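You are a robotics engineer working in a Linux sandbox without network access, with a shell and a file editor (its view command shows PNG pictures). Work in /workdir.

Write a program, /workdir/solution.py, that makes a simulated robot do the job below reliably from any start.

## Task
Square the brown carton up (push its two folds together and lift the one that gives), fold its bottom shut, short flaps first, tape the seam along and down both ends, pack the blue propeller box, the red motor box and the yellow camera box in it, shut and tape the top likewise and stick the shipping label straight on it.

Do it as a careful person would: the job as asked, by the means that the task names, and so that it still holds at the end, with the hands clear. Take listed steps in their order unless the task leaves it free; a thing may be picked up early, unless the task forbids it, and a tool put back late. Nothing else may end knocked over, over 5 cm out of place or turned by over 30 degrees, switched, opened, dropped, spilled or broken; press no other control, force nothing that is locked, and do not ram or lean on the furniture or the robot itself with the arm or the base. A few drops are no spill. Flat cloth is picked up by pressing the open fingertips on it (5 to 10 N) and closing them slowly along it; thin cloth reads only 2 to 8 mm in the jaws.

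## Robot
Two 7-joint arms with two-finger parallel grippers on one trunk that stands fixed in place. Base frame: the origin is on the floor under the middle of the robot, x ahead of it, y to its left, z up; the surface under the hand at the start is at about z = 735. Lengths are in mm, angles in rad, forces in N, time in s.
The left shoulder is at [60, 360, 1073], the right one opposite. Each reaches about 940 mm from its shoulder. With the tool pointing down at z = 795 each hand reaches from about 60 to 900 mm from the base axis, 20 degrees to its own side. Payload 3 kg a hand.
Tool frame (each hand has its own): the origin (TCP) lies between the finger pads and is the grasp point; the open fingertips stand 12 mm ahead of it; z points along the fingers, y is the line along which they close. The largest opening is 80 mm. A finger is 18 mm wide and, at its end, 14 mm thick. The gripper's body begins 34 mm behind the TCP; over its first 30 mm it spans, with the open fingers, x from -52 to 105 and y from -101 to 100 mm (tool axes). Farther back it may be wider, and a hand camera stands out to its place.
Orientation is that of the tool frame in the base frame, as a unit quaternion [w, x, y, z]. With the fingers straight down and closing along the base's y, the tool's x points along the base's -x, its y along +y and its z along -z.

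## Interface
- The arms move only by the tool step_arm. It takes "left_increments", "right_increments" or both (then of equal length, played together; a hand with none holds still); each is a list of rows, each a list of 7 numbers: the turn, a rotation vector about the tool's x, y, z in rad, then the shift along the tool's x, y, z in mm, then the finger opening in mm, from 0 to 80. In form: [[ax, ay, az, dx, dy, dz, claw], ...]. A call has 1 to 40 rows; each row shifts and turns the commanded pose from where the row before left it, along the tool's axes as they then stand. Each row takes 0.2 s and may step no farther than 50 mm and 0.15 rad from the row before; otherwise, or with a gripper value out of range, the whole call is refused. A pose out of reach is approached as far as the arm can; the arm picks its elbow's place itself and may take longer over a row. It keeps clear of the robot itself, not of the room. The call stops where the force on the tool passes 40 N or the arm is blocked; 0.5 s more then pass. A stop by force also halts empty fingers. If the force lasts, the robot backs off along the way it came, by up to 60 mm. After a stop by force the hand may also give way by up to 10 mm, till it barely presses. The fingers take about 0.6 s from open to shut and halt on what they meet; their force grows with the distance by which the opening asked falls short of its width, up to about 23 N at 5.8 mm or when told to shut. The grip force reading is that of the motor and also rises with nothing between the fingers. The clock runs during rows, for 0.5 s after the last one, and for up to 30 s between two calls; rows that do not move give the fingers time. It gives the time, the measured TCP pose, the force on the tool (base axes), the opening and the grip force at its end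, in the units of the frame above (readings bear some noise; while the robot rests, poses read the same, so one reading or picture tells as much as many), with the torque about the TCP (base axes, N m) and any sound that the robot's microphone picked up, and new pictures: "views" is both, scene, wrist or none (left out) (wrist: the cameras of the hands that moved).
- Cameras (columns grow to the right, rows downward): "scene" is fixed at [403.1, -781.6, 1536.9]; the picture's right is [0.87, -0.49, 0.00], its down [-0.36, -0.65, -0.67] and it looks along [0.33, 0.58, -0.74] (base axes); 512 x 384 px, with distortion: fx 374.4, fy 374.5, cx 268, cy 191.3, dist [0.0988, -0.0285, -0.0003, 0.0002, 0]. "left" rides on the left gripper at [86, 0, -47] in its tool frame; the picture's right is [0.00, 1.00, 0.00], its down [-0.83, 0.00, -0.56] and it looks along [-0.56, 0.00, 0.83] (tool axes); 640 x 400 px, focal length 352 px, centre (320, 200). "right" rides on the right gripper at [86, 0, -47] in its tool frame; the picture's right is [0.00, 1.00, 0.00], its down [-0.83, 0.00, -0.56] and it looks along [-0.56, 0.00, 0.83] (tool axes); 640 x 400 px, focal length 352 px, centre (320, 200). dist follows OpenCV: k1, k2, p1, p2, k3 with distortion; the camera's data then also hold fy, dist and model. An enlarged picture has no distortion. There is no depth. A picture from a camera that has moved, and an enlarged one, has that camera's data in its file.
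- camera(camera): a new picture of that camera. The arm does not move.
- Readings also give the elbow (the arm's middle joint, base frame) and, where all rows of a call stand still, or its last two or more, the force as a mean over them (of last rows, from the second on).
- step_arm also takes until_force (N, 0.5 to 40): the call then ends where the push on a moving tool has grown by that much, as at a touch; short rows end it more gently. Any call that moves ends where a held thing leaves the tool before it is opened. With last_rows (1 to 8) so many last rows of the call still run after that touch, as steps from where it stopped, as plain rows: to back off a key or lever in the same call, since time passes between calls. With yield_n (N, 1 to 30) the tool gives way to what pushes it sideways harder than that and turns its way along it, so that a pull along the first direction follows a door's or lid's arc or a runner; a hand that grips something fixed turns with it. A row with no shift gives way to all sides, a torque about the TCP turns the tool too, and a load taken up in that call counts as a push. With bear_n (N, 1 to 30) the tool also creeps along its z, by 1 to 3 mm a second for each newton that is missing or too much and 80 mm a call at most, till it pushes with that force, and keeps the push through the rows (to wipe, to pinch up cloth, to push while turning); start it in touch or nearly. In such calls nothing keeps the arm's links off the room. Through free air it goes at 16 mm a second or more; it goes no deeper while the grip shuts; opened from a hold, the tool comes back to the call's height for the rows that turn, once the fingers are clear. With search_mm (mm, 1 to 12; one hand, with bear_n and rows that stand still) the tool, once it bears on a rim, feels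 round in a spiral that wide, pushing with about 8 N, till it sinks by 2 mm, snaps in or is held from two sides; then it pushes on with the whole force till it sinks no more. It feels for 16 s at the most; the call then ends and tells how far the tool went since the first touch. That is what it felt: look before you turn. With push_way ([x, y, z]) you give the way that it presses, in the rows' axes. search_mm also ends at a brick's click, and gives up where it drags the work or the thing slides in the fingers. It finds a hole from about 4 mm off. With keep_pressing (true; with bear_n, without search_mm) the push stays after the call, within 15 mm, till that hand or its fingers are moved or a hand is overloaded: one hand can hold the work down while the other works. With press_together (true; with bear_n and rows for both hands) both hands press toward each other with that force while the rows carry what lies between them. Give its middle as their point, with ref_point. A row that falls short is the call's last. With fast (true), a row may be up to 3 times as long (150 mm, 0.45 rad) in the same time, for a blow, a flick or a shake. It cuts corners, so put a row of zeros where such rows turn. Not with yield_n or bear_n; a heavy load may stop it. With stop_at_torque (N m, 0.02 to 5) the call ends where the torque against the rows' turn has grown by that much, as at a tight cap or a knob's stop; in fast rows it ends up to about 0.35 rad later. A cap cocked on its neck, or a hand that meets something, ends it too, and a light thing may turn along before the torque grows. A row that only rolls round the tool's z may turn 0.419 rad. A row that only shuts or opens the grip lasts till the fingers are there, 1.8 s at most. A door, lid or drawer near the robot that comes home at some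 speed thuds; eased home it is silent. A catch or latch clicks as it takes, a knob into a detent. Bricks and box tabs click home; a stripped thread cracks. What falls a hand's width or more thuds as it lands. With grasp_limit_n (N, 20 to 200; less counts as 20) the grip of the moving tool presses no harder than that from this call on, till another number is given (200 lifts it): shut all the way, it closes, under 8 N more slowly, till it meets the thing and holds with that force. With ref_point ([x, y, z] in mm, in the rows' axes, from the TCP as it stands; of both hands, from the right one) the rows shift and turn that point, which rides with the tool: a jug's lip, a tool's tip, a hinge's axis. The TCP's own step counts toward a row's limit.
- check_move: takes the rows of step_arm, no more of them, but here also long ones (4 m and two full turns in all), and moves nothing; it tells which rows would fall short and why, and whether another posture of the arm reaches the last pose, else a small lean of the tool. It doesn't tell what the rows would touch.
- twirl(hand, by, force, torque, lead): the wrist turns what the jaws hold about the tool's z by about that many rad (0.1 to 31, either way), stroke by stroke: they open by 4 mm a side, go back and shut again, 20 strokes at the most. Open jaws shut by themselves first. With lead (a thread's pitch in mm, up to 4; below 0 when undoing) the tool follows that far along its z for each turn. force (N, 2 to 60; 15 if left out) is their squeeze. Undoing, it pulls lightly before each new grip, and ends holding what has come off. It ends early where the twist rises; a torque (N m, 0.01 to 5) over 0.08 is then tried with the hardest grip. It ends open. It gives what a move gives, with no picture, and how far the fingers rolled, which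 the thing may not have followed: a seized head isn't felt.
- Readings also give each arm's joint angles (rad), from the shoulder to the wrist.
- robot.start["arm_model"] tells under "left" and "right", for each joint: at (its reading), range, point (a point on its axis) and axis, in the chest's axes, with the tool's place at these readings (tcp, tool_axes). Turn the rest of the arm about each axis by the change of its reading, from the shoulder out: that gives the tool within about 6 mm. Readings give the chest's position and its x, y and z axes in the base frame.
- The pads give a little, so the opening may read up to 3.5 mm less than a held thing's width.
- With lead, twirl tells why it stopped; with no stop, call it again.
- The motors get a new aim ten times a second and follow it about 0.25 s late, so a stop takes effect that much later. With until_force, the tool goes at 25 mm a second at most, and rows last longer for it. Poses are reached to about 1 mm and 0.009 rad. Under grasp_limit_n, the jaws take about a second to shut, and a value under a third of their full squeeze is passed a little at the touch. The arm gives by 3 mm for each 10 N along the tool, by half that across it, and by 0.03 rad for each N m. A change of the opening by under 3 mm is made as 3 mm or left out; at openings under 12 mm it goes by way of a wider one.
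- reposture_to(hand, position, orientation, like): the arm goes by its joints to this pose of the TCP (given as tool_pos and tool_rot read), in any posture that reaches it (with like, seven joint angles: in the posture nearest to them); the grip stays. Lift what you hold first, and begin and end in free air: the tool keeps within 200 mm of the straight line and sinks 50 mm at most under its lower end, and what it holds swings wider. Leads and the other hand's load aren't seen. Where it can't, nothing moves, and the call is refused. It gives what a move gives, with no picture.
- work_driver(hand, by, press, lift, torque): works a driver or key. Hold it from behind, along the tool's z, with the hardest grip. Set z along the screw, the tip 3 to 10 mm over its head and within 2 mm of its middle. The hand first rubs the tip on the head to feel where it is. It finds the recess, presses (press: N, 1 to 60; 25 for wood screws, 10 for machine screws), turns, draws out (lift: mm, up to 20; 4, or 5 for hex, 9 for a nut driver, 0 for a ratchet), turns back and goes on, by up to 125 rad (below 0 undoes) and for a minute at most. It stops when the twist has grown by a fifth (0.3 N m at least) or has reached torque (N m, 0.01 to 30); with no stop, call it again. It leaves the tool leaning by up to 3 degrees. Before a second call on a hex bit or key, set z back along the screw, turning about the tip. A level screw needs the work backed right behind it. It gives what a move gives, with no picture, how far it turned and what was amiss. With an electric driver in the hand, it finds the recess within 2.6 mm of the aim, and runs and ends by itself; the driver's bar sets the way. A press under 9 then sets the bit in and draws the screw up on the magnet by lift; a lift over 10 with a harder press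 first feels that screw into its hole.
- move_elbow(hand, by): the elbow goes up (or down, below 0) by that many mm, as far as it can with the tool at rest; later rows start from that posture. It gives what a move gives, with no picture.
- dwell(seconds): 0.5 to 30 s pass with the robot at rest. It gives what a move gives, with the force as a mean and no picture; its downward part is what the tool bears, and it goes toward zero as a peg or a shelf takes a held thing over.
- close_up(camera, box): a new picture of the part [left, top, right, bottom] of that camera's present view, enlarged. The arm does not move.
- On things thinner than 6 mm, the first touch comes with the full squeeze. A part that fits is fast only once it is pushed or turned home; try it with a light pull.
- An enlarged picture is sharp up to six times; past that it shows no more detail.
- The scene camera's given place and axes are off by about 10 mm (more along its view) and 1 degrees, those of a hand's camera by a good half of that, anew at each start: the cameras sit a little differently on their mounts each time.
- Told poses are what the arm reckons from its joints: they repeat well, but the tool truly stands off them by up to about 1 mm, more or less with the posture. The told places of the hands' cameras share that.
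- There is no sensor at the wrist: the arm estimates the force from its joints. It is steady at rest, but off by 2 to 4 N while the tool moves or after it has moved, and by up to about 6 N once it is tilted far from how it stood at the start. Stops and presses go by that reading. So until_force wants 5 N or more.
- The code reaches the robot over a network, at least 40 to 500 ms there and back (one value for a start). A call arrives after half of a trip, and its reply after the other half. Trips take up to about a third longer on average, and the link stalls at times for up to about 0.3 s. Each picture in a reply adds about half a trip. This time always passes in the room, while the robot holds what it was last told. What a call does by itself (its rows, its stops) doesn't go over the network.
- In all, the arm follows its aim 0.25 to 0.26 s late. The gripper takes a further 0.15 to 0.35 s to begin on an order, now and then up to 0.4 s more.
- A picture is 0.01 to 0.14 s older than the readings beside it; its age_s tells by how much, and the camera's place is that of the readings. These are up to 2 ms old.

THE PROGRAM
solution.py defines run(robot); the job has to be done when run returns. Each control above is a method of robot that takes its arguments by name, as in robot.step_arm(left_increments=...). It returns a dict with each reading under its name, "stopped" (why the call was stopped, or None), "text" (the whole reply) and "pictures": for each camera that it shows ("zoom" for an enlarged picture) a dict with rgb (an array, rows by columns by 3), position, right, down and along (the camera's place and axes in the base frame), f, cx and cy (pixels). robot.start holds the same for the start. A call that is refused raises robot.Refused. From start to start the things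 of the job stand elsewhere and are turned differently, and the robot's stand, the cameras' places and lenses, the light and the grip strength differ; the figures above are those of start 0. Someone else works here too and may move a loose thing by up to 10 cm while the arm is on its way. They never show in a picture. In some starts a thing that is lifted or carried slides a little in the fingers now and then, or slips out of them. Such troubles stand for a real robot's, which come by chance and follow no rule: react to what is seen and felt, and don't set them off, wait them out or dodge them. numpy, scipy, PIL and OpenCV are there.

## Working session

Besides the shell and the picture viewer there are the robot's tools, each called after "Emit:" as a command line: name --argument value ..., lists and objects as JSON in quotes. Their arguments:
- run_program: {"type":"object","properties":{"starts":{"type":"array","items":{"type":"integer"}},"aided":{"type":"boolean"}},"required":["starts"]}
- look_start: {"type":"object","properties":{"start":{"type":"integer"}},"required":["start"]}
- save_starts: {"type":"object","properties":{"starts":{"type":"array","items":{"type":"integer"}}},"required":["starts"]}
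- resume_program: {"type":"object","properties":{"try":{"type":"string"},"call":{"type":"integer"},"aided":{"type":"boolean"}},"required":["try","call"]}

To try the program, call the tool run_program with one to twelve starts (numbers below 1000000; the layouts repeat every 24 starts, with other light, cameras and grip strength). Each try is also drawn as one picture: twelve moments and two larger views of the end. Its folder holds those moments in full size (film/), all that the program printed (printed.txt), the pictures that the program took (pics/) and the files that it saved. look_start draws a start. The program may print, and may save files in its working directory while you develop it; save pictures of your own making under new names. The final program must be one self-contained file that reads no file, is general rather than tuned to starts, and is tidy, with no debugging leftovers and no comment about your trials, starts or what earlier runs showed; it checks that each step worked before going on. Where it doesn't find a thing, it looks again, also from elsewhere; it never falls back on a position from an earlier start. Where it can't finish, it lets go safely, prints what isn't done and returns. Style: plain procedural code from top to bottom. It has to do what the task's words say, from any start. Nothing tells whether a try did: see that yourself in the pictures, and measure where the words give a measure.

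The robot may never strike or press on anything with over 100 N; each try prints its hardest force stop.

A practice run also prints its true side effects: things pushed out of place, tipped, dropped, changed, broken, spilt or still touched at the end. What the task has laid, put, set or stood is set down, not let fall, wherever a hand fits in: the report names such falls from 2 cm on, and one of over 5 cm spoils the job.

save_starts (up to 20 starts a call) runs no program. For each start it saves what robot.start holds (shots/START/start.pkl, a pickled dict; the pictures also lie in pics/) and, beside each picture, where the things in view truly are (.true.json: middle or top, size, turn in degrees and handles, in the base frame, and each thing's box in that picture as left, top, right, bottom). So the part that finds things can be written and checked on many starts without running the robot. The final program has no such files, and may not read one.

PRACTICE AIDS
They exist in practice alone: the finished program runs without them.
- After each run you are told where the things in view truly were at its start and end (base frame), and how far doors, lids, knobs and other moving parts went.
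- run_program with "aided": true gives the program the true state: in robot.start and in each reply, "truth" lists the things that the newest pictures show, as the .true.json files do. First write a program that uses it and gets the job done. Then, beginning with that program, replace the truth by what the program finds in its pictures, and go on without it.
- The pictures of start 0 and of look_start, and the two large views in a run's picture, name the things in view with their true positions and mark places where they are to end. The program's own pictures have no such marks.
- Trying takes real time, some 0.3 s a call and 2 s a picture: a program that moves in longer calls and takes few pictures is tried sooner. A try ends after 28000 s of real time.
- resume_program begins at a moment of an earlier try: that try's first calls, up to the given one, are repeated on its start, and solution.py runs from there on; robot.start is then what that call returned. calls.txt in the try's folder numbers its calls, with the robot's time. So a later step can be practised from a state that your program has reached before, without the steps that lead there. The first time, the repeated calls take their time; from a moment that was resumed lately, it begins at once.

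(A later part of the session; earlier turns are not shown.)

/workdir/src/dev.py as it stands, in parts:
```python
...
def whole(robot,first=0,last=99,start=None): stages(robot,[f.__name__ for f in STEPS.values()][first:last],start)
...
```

```bash
cd /workdir && cat src/6seal.py src/7pack.py
```

```text
# ---------------------------------------------------------------- shutting and taping

SIDES = {'left': 1, 'right': -1}


def on_long_flap(hand, top, angle, arm, pitch, face=1):
    """Shut fingertips on the outer (or, with face -1, inner) face of the long flap on the hand's side."""
    middle, _, left = axes(S.carton, top - 2)
    out = left * SIDES[hand]
    normal = face * (out * cos(angle) + Z * sin(angle))
    point = middle + out * 86.5 + arm * (Z * cos(angle) - out * sin(angle)) + 2 * normal
    azimuth = min(S.carton[2], 12) - 90 if hand == 'left' else S.carton[2] + 90
    return touching(point, normal, pointing(azimuth, pitch))


def reach_across(goals, height, posture='across'):
    """Bring both hands from their own sides to their goals, with the left arm in a posture that suits."""
    middle, _, left = axes(S.carton, height)
    reposture((np.minimum(middle + left * 210, (660, 400, height)), *goals['left'][1:]), POSTURES[posture])
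    travel(over=height - 60, **goals)


def fold_long_flaps(top, spread):
    """Crease both long flaps from the sides, right down, so that they spring back no more than half way."""
    def arcs(*angles):
        return {hand: [on_long_flap(hand, top, angle, 58, 32) for angle in angles] for hand in HANDS}

    look_at_carton(top - 20, standing_edges(top, spread))
    reach_across({hand: back_off(path[0], 45) for hand, path in arcs(-spread - 12).items()}, top + 190)
    move(**arcs(-spread - 12), step=15)
    move(**arcs(*np.linspace(-spread, 85, 9)), step=10)
    move(**{hand: [shifted(path[0], -Z * 13)] for hand, path in arcs(85).items()}, step=4)
    move(**{hand: path + [back_off(path[-1], 70)] for hand, path in arcs(65, 40).items()}, step=15)


def hold_shut(top):
    """Press both long flaps shut near one end with the left hand's open fingers, and see where the seam lies."""
    def pressing(z, opening):
        middle, ahead, _ = axes(S.carton, top + z + 12)
        return middle - ahead * 85, rot(Z, S.carton[2]) @ DOWN, opening

    travel(over=top + 110, right=viewpoint(vec(*S.carton[:2], top - 20), 400, S.carton[2] + 90, 15))
    reposture(shifted(pressing(140, 80), axes(S.carton)[2] * 110), POSTURES['down'])
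    for attempt in range(3):
        look_at_carton(top - 20, standing_edges(top, -42), shut_edges(top), here=True)
        go('left', pressing(130, 80), pressing(80, 80))
        go('left', pressing(30, 80), pressing(22, 40), step=6)
        if not go('left', pressing(-9, 40), step=6, until_force=35) and pose('left')[0][2] < top + 16:
            return look_at_carton(top - 20, shut_edges(top), here=True)
        go('left', pressing(130, 40), step=20)
    raise Trouble('the long flaps would not go shut')


def on_gun(middle, u, w, opening=0):
    """The right hand's grip on the tape gun whose nose points along u and whose roll stands out along w.

    The hand leans back so far that the handle's end bears on it and the heavy nose cannot droop.
    """
    return middle - u * 40 - w * 17, rot(w, -18.5) @ frame(-np.cross(u, w), -u), opening


def rolling(point, ahead, tilt):
    """The grip that puts the gun's roller at a point, nose down and its handle tilted back from 'ahead'."""
    u, w = ahead * sin(tilt) - Z * cos(tilt), ahead * cos(tilt) + Z * sin(tilt)
    return on_gun(point - u * 141.5 + w * 50.5, u, w)


def at_gun_rest(opening=0):
    return on_gun(*axes(S.gun, 764), opening)


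def look_for_gun(here=False):
    """Look where the gun was last, and then over the right of the table."""
    views = around(vec(*S.gun[:2], 780) - X * 40, 330, lean=12)
    views += [viewpoint(vec(S.edge + 200, y, TABLE), 480, spin) for y, spin in ((-550, 0), (-350, 60), (-750, -45))]
    S.gun = seek('right', 'the tape gun', find_gun, views, here)


def take_gun():
    look_for_gun()
    for attempt in range(4):
        before = S.gun
        travel(over=900, right=shifted(at_gun_rest(60), Z * 150))
        look_for_gun(here=True)
        if np.linalg.norm(S.gun[:2] - before[:2]) > 15:
            continue
        S.gun_home = S.gun if S.gun_home is None else S.gun_home
        grasp = at_gun_rest(60)
        travel(over=900, right=shifted(grasp, Z * 45))
        if not go('right', grasp, step=12, until_force=12) and 18 < grip('right', 0) < 26:
            go('right', shifted(at_gun_rest(), Z * 40), step=12)
            return
        grip('right', 60)
        go('right', shifted(S.aim['right'], Z * 100))
    raise Trouble('the tape gun could not be picked up')


def put_gun_back():
    S.gun = S.gun_home
    place = at_gun_rest()
    go('right', shifted(place, Z * 170), shifted(place, Z * 20))
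    go('right', shifted(place, Z), step=6)
    grip('right', 60)
    go('right', shifted(S.aim['right'], Z * 130))


def tape_seam(top):
    """Roll tape up the far end, along the seam and down the near end, and cut it."""
    middle, ahead, left = axes(S.carton, top)

    def roller(x, z, tilt, y=0):
        nose = ahead * sin(tilt) - Z * cos(tilt)
        return rolling(middle + ahead * x + left * y + Z * z + nose * deeper, ahead, tilt)

    end, deeper = 123.3, 0
    far, near = (-53, -60) if top == BOTTOM else (-48, -49)     # how far down the ends the roller goes
    go('right', shifted(S.aim['right'], Z * 130), roller(60, 60, 30, -230), roller(end - 30, 40, 8, -60),
       roller(end + 30, 22, 8), roller(end + 30, far, 8), step=30, turn=6)
    go('right', roller(end + 14, far, 8), step=10)
    go('right', roller(end - 5, far, 8), roller(end - 5, far, 8), step=4)
    go('right', roller(end - 9, -25, 8), roller(end - 10, -5, 8), step=4)
    go('right', roller(end - 10, 8, 8), roller(end - 10, 19, 8), roller(end - 24, 19, 8), roller(end - 24, 7, 8), step=4)
    for _ in range(2):      # the arm gives by 6.5 mm when the roller presses as it should
        deeper += 6.5 - (pose('right')[0] - S.aim['right'][0])[2]
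        go('right', roller(end - 24, 7, 8), step=4)
    go('right', roller(end - 55, 7, 8), step=6)
    holder = touching(middle + ahead * 25 + left * 50, Z, rot(Z, S.carton[2]) @ rot(X, -12) @ DOWN)
    go('left', shifted(S.aim['left'], Z * 18), shifted(S.aim['left'], Z * 35 - ahead * 20 + left * 40),
       shifted(S.aim['left'], Z * 50 + left * 230), step=25)
    go('right', roller(40, 6, 12), roller(-13, 6, 25), roller(-63, 6, 40), roller(20 - end, 5, 50), roller(10 - end, 5, 55), step=8)
    travel(over=top + 70, left=shifted(holder, Z * 15))
    go('left', shifted(holder, -Z * 10), step=5)
    go('right', roller(-end - 10, 5, 60), roller(-end - 14, 0, 70), roller(-end - 14, -8, 85), step=5, turn=4)
    go('right', roller(-end + 1, -8, 85), roller(-end + 1, -8, 85), step=4)
    go('right', roller(-end + 1, near, 85), step=5)
    go('right', roller(-end - 4, near, 60), roller(-end - 4, near, 38), step=10, turn=4)
    move(right=[roller(-end - 30, near, 44), roller(-end - 35, 40, 35), roller(-60, 60, 30, -250)],
         left=[shifted(holder, -Z * 10), shifted(holder, Z * 30 + left * 60), shifted(holder, Z * 90 + left * 200)], step=25)


def taping_place():
    """Where the carton will stand: on the table, clear of its neighbours and within reach of both hands."""
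    needs = [grid(np.linspace(-125, 125, 11), vec(-95, 100), TABLE), grid(vec(125, 160), vec(-35, 0, 35), TABLE),
             grid(np.linspace(-102, 102, 7), vec(130, 170, 210), TABLE), grid(vec(-45, 45), vec(250, 300, 350), TABLE)]
    points = np.vstack([need.reshape(-1, 3) for need in needs])     # the carton, the gun's nose and the left hand

    def margins(place):
        middle, ahead, left = axes(place, BOTTOM)
        p, R, _ = rolling(middle - ahead * 137, ahead, 80)
        return vec(place[0] - S.edge - 100, S.edge + 200 - place[0], place[1] - S.gun[1] - 290,
                   gap(placed(place[None], points)[0], [feeder()]) - 10,
                   np.linalg.norm(p - 207 * R[:, 2] - SHOULDER['right']) - 265,
                   800 - reach('right', *rolling(middle + ahead * 160, ahead, 8)[:2]),
                   775 - reach('left', middle + left * 50, DOWN))

    places = np.stack(np.meshgrid(np.arange(580, 700, 6.), np.arange(-210, -80, 10.), np.arange(0, 29, 4.)), -1)
    return min(places.reshape(-1, 3),
               key=lambda place: np.exp(-margins(place) / 8).sum() + abs(place[2]) / 100 + abs(place[1] + 130) / 300)


def shows_tape(picture, origin, along, across, stretch):
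    """Whether the middle of a face differs in colour from its sides all along a stretch."""
    points = origin + np.arange(*stretch, 6)[:, None, None] * along + vec(-40, -11, 11, 40)[:, None] * across
    colours = sample(cv2.GaussianBlur(shades(picture), (0, 0), 1.2), project(picture, points))
    contrast = np.linalg.norm(colours[:, 1:3].mean(1) - colours[:, ::3].mean(1), axis=1)
    S.qq.append(np.sort(contrast)[:2].round(2))
    return np.sum(contrast < .07) < 2


def is_taped(top):
    """Look at the seam and at both ends."""
    S.qq = []
    travel(over=top + 130, left=REST['left'], right=viewpoint(vec(*S.carton[:2], top - 20), 400, S.carton[2] + 90, 15))
    look_at_carton(top - 20, standing_edges(top, -42), shut_edges(top), here=True)
    middle, ahead, left = axes(S.carton, top)
    taped = shows_tape(photograph('right'), middle, ahead, left, (-114, 115))
    for end, spin, lean in ((1, 180, 18), (-1, 0, 0)):
        R = rot(Z, S.carton[2] + spin) @ rot(Y, lean) @ DOWN
        travel(over=top + 110, right=(middle + ahead * end * 225 + Z * 130 - R @ vec(86, 0, -47), R, 80))
        taped &= shows_tape(photograph('right'), middle + ahead * end * 123, -Z, left, (9, 52))
    return taped


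def lose_gun():
    """Open the hand that the gun has slipped from; the gun lies somewhere below it."""
    S.gun = vec(*(pose('right')[0] - pose('right')[1] @ X * 40)[:2], S.gun[2])
    grip('right', 80)


def tape(top):
    """Hold the long flaps shut and tape them, until the tape is seen to lie as it should."""
    for attempt in range(5):
        hold_shut(top)
        try:
            take_gun()
            tape_seam(top)
            put_gun_back()
        except Slipped:
            lose_gun()
        if is_taped(top):
            return tidy_gun()
    raise Trouble('the tape did not take')


def tidy_gun():
    """See that the gun lies where it was found."""
    for attempt in range(4):
        look_for_gun()
        if np.linalg.norm(S.gun[:2] - S.gun_home[:2]) < 25 and abs(wrap(S.gun[2] - S.gun_home[2])) < 15:
            return
        try:
            take_gun()
            put_gun_back()
        except Slipped:
            lose_gun()
    raise Trouble('the tape gun could not be put back')


# ---------------------------------------------------------------- turning over and packing

def turn_over():
    """Take the carton between both hands by its long walls and turn it end over end."""
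    def holding(turn, place, z, clearance):
        middle, _, left = axes(place, z)
        ways = {}
        for hand, side in SIDES.items():
            R = rot(left, turn - 180) @ pointing(place[2] - 90 * side, -14 * cos(turn))
            ways[hand] = middle + left * side * (88.3 + clearance + 9 * abs(left @ R @ X)) - R @ Z * 12, R, 80
        return ways

    def through(*stops, **options):
        move(**{hand: [holding(*stop)[hand] for stop in stops] for hand in HANDS}, **options)

    start, goal = S.carton, S.standing
    travel(over=1040, right=holding(180, start, 1040, 60)['right'])
    go('right', *[holding(turn, start, 1040, 60)['right'] for turn in range(150, -1, -30)])
    reach_across(holding(0, start, 1020, 45), 1080, 'across, rolled')
    through((0, start, 851, 30), (0, start, 851, 10))
    through((0, start, 851, -6), step=4)
    if (force('left') - force('right')) @ axes(start)[2] < 10:
        raise Trouble('the carton is not between the hands')
    through((0, start, 915, -6), step=15)
    through(*[(turn, start + (goal - start) * turn / 180, 915, -6) for turn in range(15, 181, 15)], turn=6)
    through((180, goal, 822, -6), step=18)
    through((180, goal, 807, -6), (180, goal, 807, 8), step=4)
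    through((180, goal, 830, 40), (180, goal, 960, 60))
    S.carton, S.clear = goal.copy(), 985


def slide(goal, spread):
    """Take the upright carton by its right long flap, which is spread by this angle, and slide it to a place."""
    def pinching(place, arm, opening):
        middle, ahead, left = axes(place, TOP - 1)
        R = rot(ahead, spread) @ rot(Z, place[2]) @ DOWN
        return middle - left * 86.5 - R @ Z * arm, R, opening

    start = S.carton
    travel(over=990, right=pinching(start, 120, 50))
    go('right', pinching(start, 66, 50), step=15)
    if not 1 < grip('right', 0) < 7:
        raise Trouble('the long flap was missed')
    go('right', *[pinching(start + (goal - start) * share, 66, 0) for share in np.linspace(0, 1, 7)], step=15, turn=5)
    grip('right', 40)
    go('right', pinching(goal, 125, 40))
    S.carton = goal.copy()


def spread_long_flaps():
    """Bend the long top flaps outward, so that a hand fits in between them."""
    def arcs(*angles):
        return {hand: [on_long_flap(hand, TOP, angle, 68, 45, -1) for angle in angles] for hand in HANDS}

    reach_across({hand: shifted(path[0], Z * 60) for hand, path in arcs(24).items()}, 1030)
    move(**arcs(24, 12, 0, -15, -30, -45, -60, -75, -88, -97), step=10)
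    move(**{hand: path + [shifted(path[-1], Z * 70)] for hand, path in arcs(-70, -50, -30).items()}, step=15)
    rest('right')
    reposture((vec(*(axes(S.carton)[0] + axes(S.carton)[2] * 220)[:2], 1040), DOWN, 80), POSTURES['down'])


# How far to the left of the seam each box goes. The blue one lies across the floor and the others lie on it,
# so that all of them are clear of the short flaps' sweep.
PACKING = {'blue': 0, 'red': 40, 'yellow': -36}


def shows_inside(picture, colour, z):
    """Whether a box's colour shows within the carton's walls."""
    points = placed(S.carton[None], grid(np.arange(-110, 110, 3.), np.arange(-80, 80, 3.), z).reshape(-1, 3))[0]
    pixels = project(picture, points)
    seen = sample(colour_mask(picture, colour), pixels) * in_view(picture, pixels)
    S.q = seen.sum() * 9
    return seen.sum() * 9 > 400


def lower_in(colour, hold, top):
    """Set the held box down in the carton, its top at this height; False if something is in its way."""
    middle, _, left = axes(S.carton)
    goal = held_at(vec(*(middle + left * PACKING[colour])[:2], S.carton[2] + 90), top, hold)
    travel(over=S.clear, left=(vec(*goal[0][:2], 965), goal[1]))
    blocked = go('left', shifted(goal, -Z), step=8, until_force=12) and pose('left')[0][2] > goal[0][2] + 12
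    if not blocked:
        let_go(colour)
    go('left', (vec(*goal[0][:2], S.clear), goal[1]), step=25)
    return not blocked


def pack(colour, floor):
    """Put a box into the carton, on top of what reaches up to this floor, and tell how high it stands."""
    for attempt in range(5):
        put_aside(colour)
        try:
            hold = take_box(colour, True)
            if hold is None:
                continue
            top = floor + S.boxes[colour][1][2]
            for _ in range(3):
                look_at_carton(TOP, OPEN)
                rest('right')
                if lower_in(colour, hold, top):
                    break
                travel(over=S.clear, left=(vec(*S.boxes[colour][0][:2], S.clear), S.aim['left'][1]))
            else:
                raise Trouble(f'the {colour} box does not go into the carton')
        except Slipped:
            top = floor
        travel(over=S.clear, left=viewpoint(vec(*S.carton[:2], TOP), 250, S.carton[2] - 45, 15))
        if shows_inside(photograph('left'), colour, floor + 30):
            del S.boxes[colour]
            return top
        look_for_box(colour)
    raise Trouble(f'the {colour} box could not be packed')


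def pack_boxes():
    floor = pack('blue', 738.5)
    pack('red', floor)
    pack('yellow', floor)


def crease_top_short_flaps():
    """Fold both short flaps in, and pinch them against the end walls so that they spring back to a right angle."""
    middle, ahead, _ = axes(S.carton, 847)

    def hands(*stops):
        """Each stop is how far out the hands stand, the height of the fingertips and their opening."""
        return {hand: [(middle - ahead * side * out + Z * z, rot(Z, S.carton[2] - 90 * side) @ rot(Y, 8) @ DOWN, opening)
                       for out, z, opening in stops] for hand, side in SIDES.items()}

    travel(over=960, **{hand: path[0] for hand, path in hands((157, 110, 0)).items()})
    move(**hands((157, 62, 0)), step=20)
    move(**hands((135, 62, 0), (130, 59, 20), (128, 52, 43), (126, 42, 60), (125.5, 30, 74), (125.5, 16, 80), (125.5, 3, 80)), step=4)
    move(**hands((125.5, -34, 80)), step=8)
    for out, opening in ((122, 60), (119, 40), (117, 26), (116.5, 14)):
        with suppress(Slipped):
            move(**hands(*[(out, -34, opening)] * 3))
    move(**hands((117, -34, 40), (120, -34, 70), (122, -34, 70), (125, 10, 70), (135, 50, 70), (140, 110, 70)), step=15)
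```

```bash
cd /workdir && cat src/8label.py src/9run.py src/dev.py build.sh sum.sh f.sh
```

```text
# ---------------------------------------------------------------- labelling

def label_pinch():
    """The left hand, edgewise, with the label's free end between its fingers."""
    middle, ahead, _ = axes(S.label, 826)
    return middle - ahead * 46, pointing(S.label[2], 40, -90), 40


def look_for_label():
    S.label = seek('left', 'the label', find_label, around(vec(*S.label[:2], 810), 330, (0, -35, -70), 15))


def make_way_for_label():
    """Slide the carton aside if it stands where the hand has to be to take the label."""
    p, R, opening = label_pinch()
    hand = np.vstack([p - axes(S.label)[1] * back + hand_points(opening) @ R.T for back in (0, 18, 36)])

    def room(place):
        points = outline(place, (250, 180))
        return min(gap(hand, [(place, 125, 90, TOP)]), gap(points, [feeder(), (S.gun, 155, 65, 793)]))

    for attempt in range(4):
        look_at_carton(TOP - 20, shut_edges(TOP))
        if gap(hand, [(S.carton, 125, 90, TOP)]) > 12:
            return
        places = np.stack(np.meshgrid(np.arange(S.edge + 95, 700, 10), np.arange(-330, -60, 10), np.arange(-8, 25, 8)), -1)
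        goal = max(places.reshape(-1, 3), key=lambda place: min(room(place), 30) - np.linalg.norm(place - S.carton) / 20)
        rest('left')
        drag(goal, vec(0, 0, TOP + 3), 90)
        S.carton = goal
    raise Trouble('the carton could not be moved away from the label')


def take_label():
    """Pinch the label's free end and peel the label off its feeder."""
    pinch, ahead = label_pinch(), axes(S.label)[1]
    reposture(shifted(pinch, Z * 190 - ahead * 100), POSTURES['edgewise'])
    go('left', shifted(pinch, Z * 60 - ahead * 36), shifted(pinch, -ahead * 36), step=20)
    go('left', pinch, step=8)
    grip('left', 0)
    go('left', shifted(S.aim['left'], Z * 104 - ahead * 39), step=6)


def lay_label():
    """Trail the label's far end onto the left long flap, lower the rest, draw the fingers out and press it down."""
    middle, ahead, left = axes(S.carton, TOP)

    def trailing(x, z, pitch, opening=0):
        return middle + left * 45 + ahead * x + Z * z, pointing(S.carton[2], pitch, -90), opening

    reposture(trailing(-11, 180, 40), POSTURES['edgewise'])
    holder = touching(middle - left * 65 + ahead * 60, Z, pointing(S.carton[2] + 84, 45))
    travel(over=TOP + 80, right=shifted(holder, Z * 20))
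    go('right', shifted(holder, -Z * 7), step=6)
    go('left', trailing(-11, 90, 40), step=20)
    go('left', trailing(-13, 75, 42), trailing(-22, 55, 48), trailing(-32, 35, 58), trailing(-38, 27, 65), step=6)
    grip('left', 24)
    go('left', trailing(-80, 27, 65, 24), step=5)
    go('left', trailing(-85, 70, 70, 24), trailing(19, 60, 90, 43), step=15)
    for x in (19, -9):
        go('left', trailing(x, 24, 90, 43), step=15)
        go('left', trailing(x, 6, 90, 43), trailing(x, 6, 90, 43), trailing(x, 24, 90, 43), step=6)
    move(left=[trailing(-9, 130, 90, 43)], right=[shifted(holder, Z * 60 - left * 60)], step=25)


def label_slant():
    """By how much the label on the carton is turned from the seam, or None if there is no label on it."""
    travel(over=TOP + 130, left=REST['left'], right=viewpoint(vec(*S.carton[:2], TOP - 20), 400, S.carton[2] + 90, 15))
    look_at_carton(TOP - 20, shut_edges(TOP), here=True)
    middle, _, left = axes(S.carton)
    picture = photograph('right')
    place, share = fit(picture, shades(picture), rectangle(-57, 57, -38, 38, TOP), vec(*(middle + left * 45)[:2], S.carton[2]), 45, 25)
    S.q = [share]
    return wrap(place[2] - S.carton[2]) if share > .6 else None


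def stick_label():
    rest('right')
    for attempt in range(3):
        look_for_label()
        make_way_for_label()
        rest('right')
        try:
            take_label()
            lay_label()
        except Slipped:
            grip('left', 40)
        slant = label_slant()
        if slant is not None:
            if abs(slant) > 6:
                raise Trouble('the label sits askew')
            return
    raise Trouble('the label did not come onto the carton')


# ---------------------------------------------------------------- the job

def square_carton():
    drag_carton()
    square_up()
    true_up()


def fold_bottom():
    crease_bottom_short_flaps()
    stand_bottom_up()
    fold_long_flaps(BOTTOM, 0)


def tape_bottom():
    tape(BOTTOM)


def open_top():
    turn_over()
    look_at_carton(TOP, standing_edges(TOP, 0, True))
    slide(S.upright, 0)
    look_at_carton(TOP, standing_edges(TOP, 0, True))
    spread_long_flaps()


def fold_top():
    look_at_carton(TOP, OPEN)
    crease_top_short_flaps()
    travel(over=960, left=REST['left'])
    look_at_carton(TOP, standing_edges(TOP, SPREAD))
    slide(S.standing, SPREAD)
    fold_long_flaps(TOP, SPREAD)


def tape_top():
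    tape(TOP)


def hands_clear():
    rest(*HANDS)


STEPS = {'finding the things': survey, 'clearing room for the work': clear_the_table,
         'squaring the carton up': square_carton, 'folding the bottom shut': fold_bottom, 'taping the bottom': tape_bottom,
         'turning the carton over': open_top, 'packing the boxes': pack_boxes, 'folding the top shut': fold_top,
         'taping the top': tape_top, 'sticking the label on': stick_label, 'taking the hands away': hands_clear}


def run(robot):
    begin(robot)
    for k, step in enumerate(STEPS.values()):
        try:
            step()
        except (Trouble, robot.Refused) as trouble:
            print(f'Stopped, because {trouble}. Not done: ' + ', '.join(list(STEPS)[k:]) + '.')
            return

# ================================================================ DEV ONLY
import pickle, os, time
from PIL import Image
np.set_printoptions(suppress=True,precision=2,linewidth=200)
D=SimpleNamespace(n=0,k=0,T={},pics=[],verbose=True,tag='')
def log(*a):
    with open('log.txt','a') as f: print(*a,file=f)
def I(v): return '('+','.join('%d'%round(float(x)) for x in v)+')'
def truth(r,show=True):
    for t in r.get('truth') or []: D.T[t['name']]=t
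    Q={t['name'].replace('brown carton','').strip():t for t in r.get('truth') or []}
    s=' '.join('%s=%.0f'%(''.join(w[0] for w in n.split()[:-1])+n.split()[-1][0].upper(),t['now']) for n,t in sorted(Q.items()) if 'now' in t and abs(t['now'])>1.5 and n not in('back wall','right wall'))
    c=Q.get('')
    g=Q.get('red tape gun')
    if g and g['centre'][2]>770:
        p,R=pose('right'); s+=' gun'+I((np.array(g['centre'])-p)@R)+' t%.0f'%(g['tilt']-np.degrees(np.arccos(-R[2,2])))
    s+=''.join(' '+n for n in Q if 'tape' in n and n!='red tape gun')
    w=([I([*c['centre'],c['yaw'],c['tilt']])] if c else [])+s.split(); old=getattr(D,'w',set())
    if show and Q: log('    T',*[x for x in w if x not in old]); D.w=set(w)
class Spy:
    def __init__(s,r): s.r=r; s.start=r.start; s.Refused=r.Refused
    def __getattr__(s,name):
        f=getattr(s.r,name)
        def call(**kw):
            r=f(**kw); D.n+=1
            if name=='camera':
                r['pictures'][kw['camera']]['opening']=S.now.get(kw['camera']+'_grip_width',0)
                truth(r,False); D.pics.append((D.n,kw['camera'],r['pictures'][kw['camera']],r.get('truth')))
            elif 'left_tool_pos' in r and D.verbose:
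                o='#%d'%D.n
                for h in HANDS:
                    if h+'_increments' in kw or kw.get('hand')==h:
                        p=np.array(r[h+'_tool_pos']); q=np.array(r[h+'_joint angles']); lo,hi=np.array(RANGE).T; m=np.minimum(q-lo,hi-q)
                        o+=' %s%s e%s F%s g%.0f'%(h[0],I(p),I(p-S.aim[h][0]),I(r[h+'_contact_force']),r[h+'_grip_width'])+(' M%.2f gf%.0f'%(np.array(r[h+'_torque'])@pose(h)[1][:,2],r[h+'_grip_force']) if 19<r[h+'_grip_width']<33 and h=='right' else '')+(' j%d!%.2f'%(m.argmin()+1,m.min()) if m.min()<.15 else '')+(' '+str(q.round(1)).replace(' ',',').replace(',,',',') if getattr(D,'q','')==h else '')
                x=[l for l in r['text'].split('\n') if not l.startswith(('left','right','time','chest','stopped','stops so')) and l]
                log(o,(r['stopped'] or '')[:90],' '.join(x)[:150])
            return r
        return call
RANGE=[[-2.86234, 2.86234], [-1.72788, 1.72788], [-2.86234, 2.86234], [0.10472, 3.03687], [-2.86234, 2.86234], [-0.57596, 3.12414], [-3.64774, 2.07694]]
def snap(P=None,size=250,cam='scene'):
    D.k+=1; name='s%02d'%D.k; R=S.robot.r
    if P is None: r=R.camera(camera=cam); pic=r['pictures'][cam]
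    else:
        if not hasattr(D,'scene'):
            D.scene=R.start.get('pictures',{}).get('scene')
            if D.scene is None: D.scene=R.camera(camera=cam)['pictures'][cam]; D.n+=1
        pic=D.scene; d=np.array(P)-pic['position']; z=d@pic['along']; u=pic['cx']+pic['f']*(d@pic['right'])/z; v=pic['cy']+pic['f']*(d@pic['down'])/z
        hh=size*pic['f']/z; H,W=pic['rgb'].shape[:2]
        r=R.close_up(camera=cam,box=[int(max(0,u-hh*W/H)),int(max(0,v-hh)),int(min(W,u+hh*W/H)),int(min(H,v+hh))]); pic=r['pictures']['zoom']
    D.n+=1; Image.fromarray(pic['rgb']).save(name+'.png'); log('   snap',name); truth(r); return pic
def tr(): truth(S.robot.r.camera(camera='scene')); D.n+=1
def thing(n):
    t=D.T.get(n); log('    ',n,t and {k:v for k,v in t.items() if k in('centre','yaw','tilt')}); return t
def joints(): log('    q',*[np.round(S.now[h+'_joint angles'],2) for h in HANDS])
def mark(name):
    log('== %s call %d t=%.0f'%(name,D.n,S.now['time_s']))
    pickle.dump(({k:v for k,v in vars(S).items() if k not in('robot','now')},D.n,D.T,getattr(D,'scene',None)),open('mark_%s.pkl'%name,'wb'))
def restore(path):
    st,D.n,D.T,sc=pickle.load(open(path,'rb')); vars(S).update(st)
    if sc is not None: D.scene=sc
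def dump(): pickle.dump((D.pics,{k:v for k,v in vars(S).items() if k not in('robot','now')}),open('pics.pkl','wb'))
def check():
    T=D.T
    def e(p,t,dy=0,per=360): return np.round(vec(p[0]-t['centre'][0],p[1]-t['centre'][1],wrap(p[2]-t['yaw']-dy,per)),1)
    o=['edge',round(S.edge),'end',S.end]
    for c,nm in(('blue','blue propeller box'),('red','red motor box'),('yellow','yellow camera box')):
        if nm in T and c in S.boxes: o+=[c,I(S.boxes[c][0]),e(S.boxes[c][0],T[nm],0,180)]
    if 'shipping label' in T: o+=['label',e(S.label,T['shipping label'],90)]
    if 'red tape gun' in T: o+=['gun',I(S.gun),e(S.gun,T['red tape gun'])]
    log(*o)
def ctruth():
    T=D.T; a,b=T.get('brown carton'),T.get('brown carton back wall')
    log('   carton est',np.round(S.carton,1),'q%.2f'%np.mean(S.q),'true front',a and (a['centre'],a['yaw']),'back',b and b['centre'])
def stages(robot,names,start=None):
    begin(Spy(robot))
    if start: restore(start)
    try:
        for n in names:
            (globals()[n] if isinstance(n,str) else n)()
            if isinstance(n,str):
                if D.verbose: tr()
                ctruth(); mark(n)
                if n in('survey','clear_the_table'): check()
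    except Exception as e:
        import traceback; log('FAIL',repr(e),[(f.name,f.lineno) for f in traceback.extract_tb(e.__traceback__)][1:]); joints(); snap()
    dump()
def tracing(fn):
    """run fn with every multi-waypoint go split up and traced"""
    global go
    old=go
    def g(hand,*ws,**o):
        for w in ws:
            r=old(hand,w,**o); tr()
            if r: break
        return r
    go=g
    try: fn()
    finally: go=old
def sn(): snap(vec(*S.carton[:2],860),260)
def after(fn):
    """run fn with the truth logged after every move"""
    global move
    old=move
    def g(*a,**o):
        r=old(*a,**o); tr(); return r
    move=g
    try: fn()
    finally: move=old
def ends(top):
    """montage of the carton's far end, top and near end, rectified"""
    m,a,l=axes(S.carton,top); v=D.verbose; D.verbose=False; out=[]
    def rect(pic,o,ex,ey,w,h):
        g=o+np.arange(-w,w,.7)[None,:,None]*ex+np.arange(-h,h,.7)[:,None,None]*ey
        return sample(pic['rgb'],project(pic,g))
    travel(over=top+140,left=REST['left'],right=(m+a*195-l*150+Z*110,rot(Z,S.carton[2]+130)@rot(Y,-12)@DOWN,80))
    p=photograph('right'); out.append(rect(p,m+a*123.3-Z*35,l,-Z,70,50)); out.append(rect(p,m+a*60,l,a,70,70))
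    travel(over=top+140,right=(m-a*135-l*60+Z*150,rot(Z,S.carton[2]+20)@rot(Y,-12)@DOWN,80))
    q=photograph('right'); out.append(rect(q,m-a*60,l,a,70,70)); out.append(rect(q,m-a*123.3-Z*35,-l,-Z,70,50))
    H=max(o.shape[0] for o in out); D.k+=1
    Image.fromarray(np.hstack([np.pad(o,((0,H-o.shape[0]),(0,4),(0,0))) for o in out])).save('s%02d.png'%D.k); D.verbose=v
def state(path):
    def f():
        aim,claw=S.aim,S.claw; vars(S).update(pickle.load(open(path+'/pics.pkl','rb'))[1]); S.aim=aim
    return f
def whole(robot,first=0,last=99,start=None): stages(robot,[f.__name__ for f in STEPS.values()][first:last],start)
_look=look_at_carton
def look_at_carton(*a,**k):
    n=len(D.pics); _look(*a,**k); T={t['name']:t for t in D.pics[-1][3] or []}; f,b=T.get('brown carton'),T.get('brown carton back wall')
    log('   look q%.2f n%d'%(S.q,len(D.pics)-n),I(S.carton),'err '+I(S.carton-vec(*np.add(f['centre'],b['centre'])[:2]/2,S.carton[2]+wrap(f['yaw']-S.carton[2],180))) if f and b else '')
#!/bin/bash
# build.sh [devrun.py]: final = src/[1-9]*.py ; dev = final + dev.py + run override on stdin
cd /workdir; cat src/[1-9]*.py > solution.py
if [ "$1" = dev ]; then cat src/dev.py - >> solution.py; fi
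python3 -m py_compile solution.py
#!/bin/bash
# sum.sh NNN [lines]: stage marks and failure tail of every try of a run
for R in runs/$1_*; do echo "### $R $(grep '^==' $R/log.txt | awk '{printf "%s:%s ",substr($2,1,9),$4}') $(cat $R/printed.txt|tail -2)"
grep -h "thud\|left the tool" $R/log.txt | cut -c1-200
if grep -q FAIL $R/log.txt; then grep -B${2:-4} -A1 FAIL $R/log.txt | sed 's/  */ /g' | cut -c1-260; fi; done; date
f () 
{ 
    awk -v a=$2 -v b=$3 '/^#/{n=substr($1,2)+0} n>=a&&n<=b' runs/$1/log.txt | sed 's/  */ /g' | cut -c1-${4:-150}
}
```

```bash
cd /workdir && ./build.sh dev <<'E'
def run(robot): whole(robot)
E
echo built; nproc
```

```text
built
2
```

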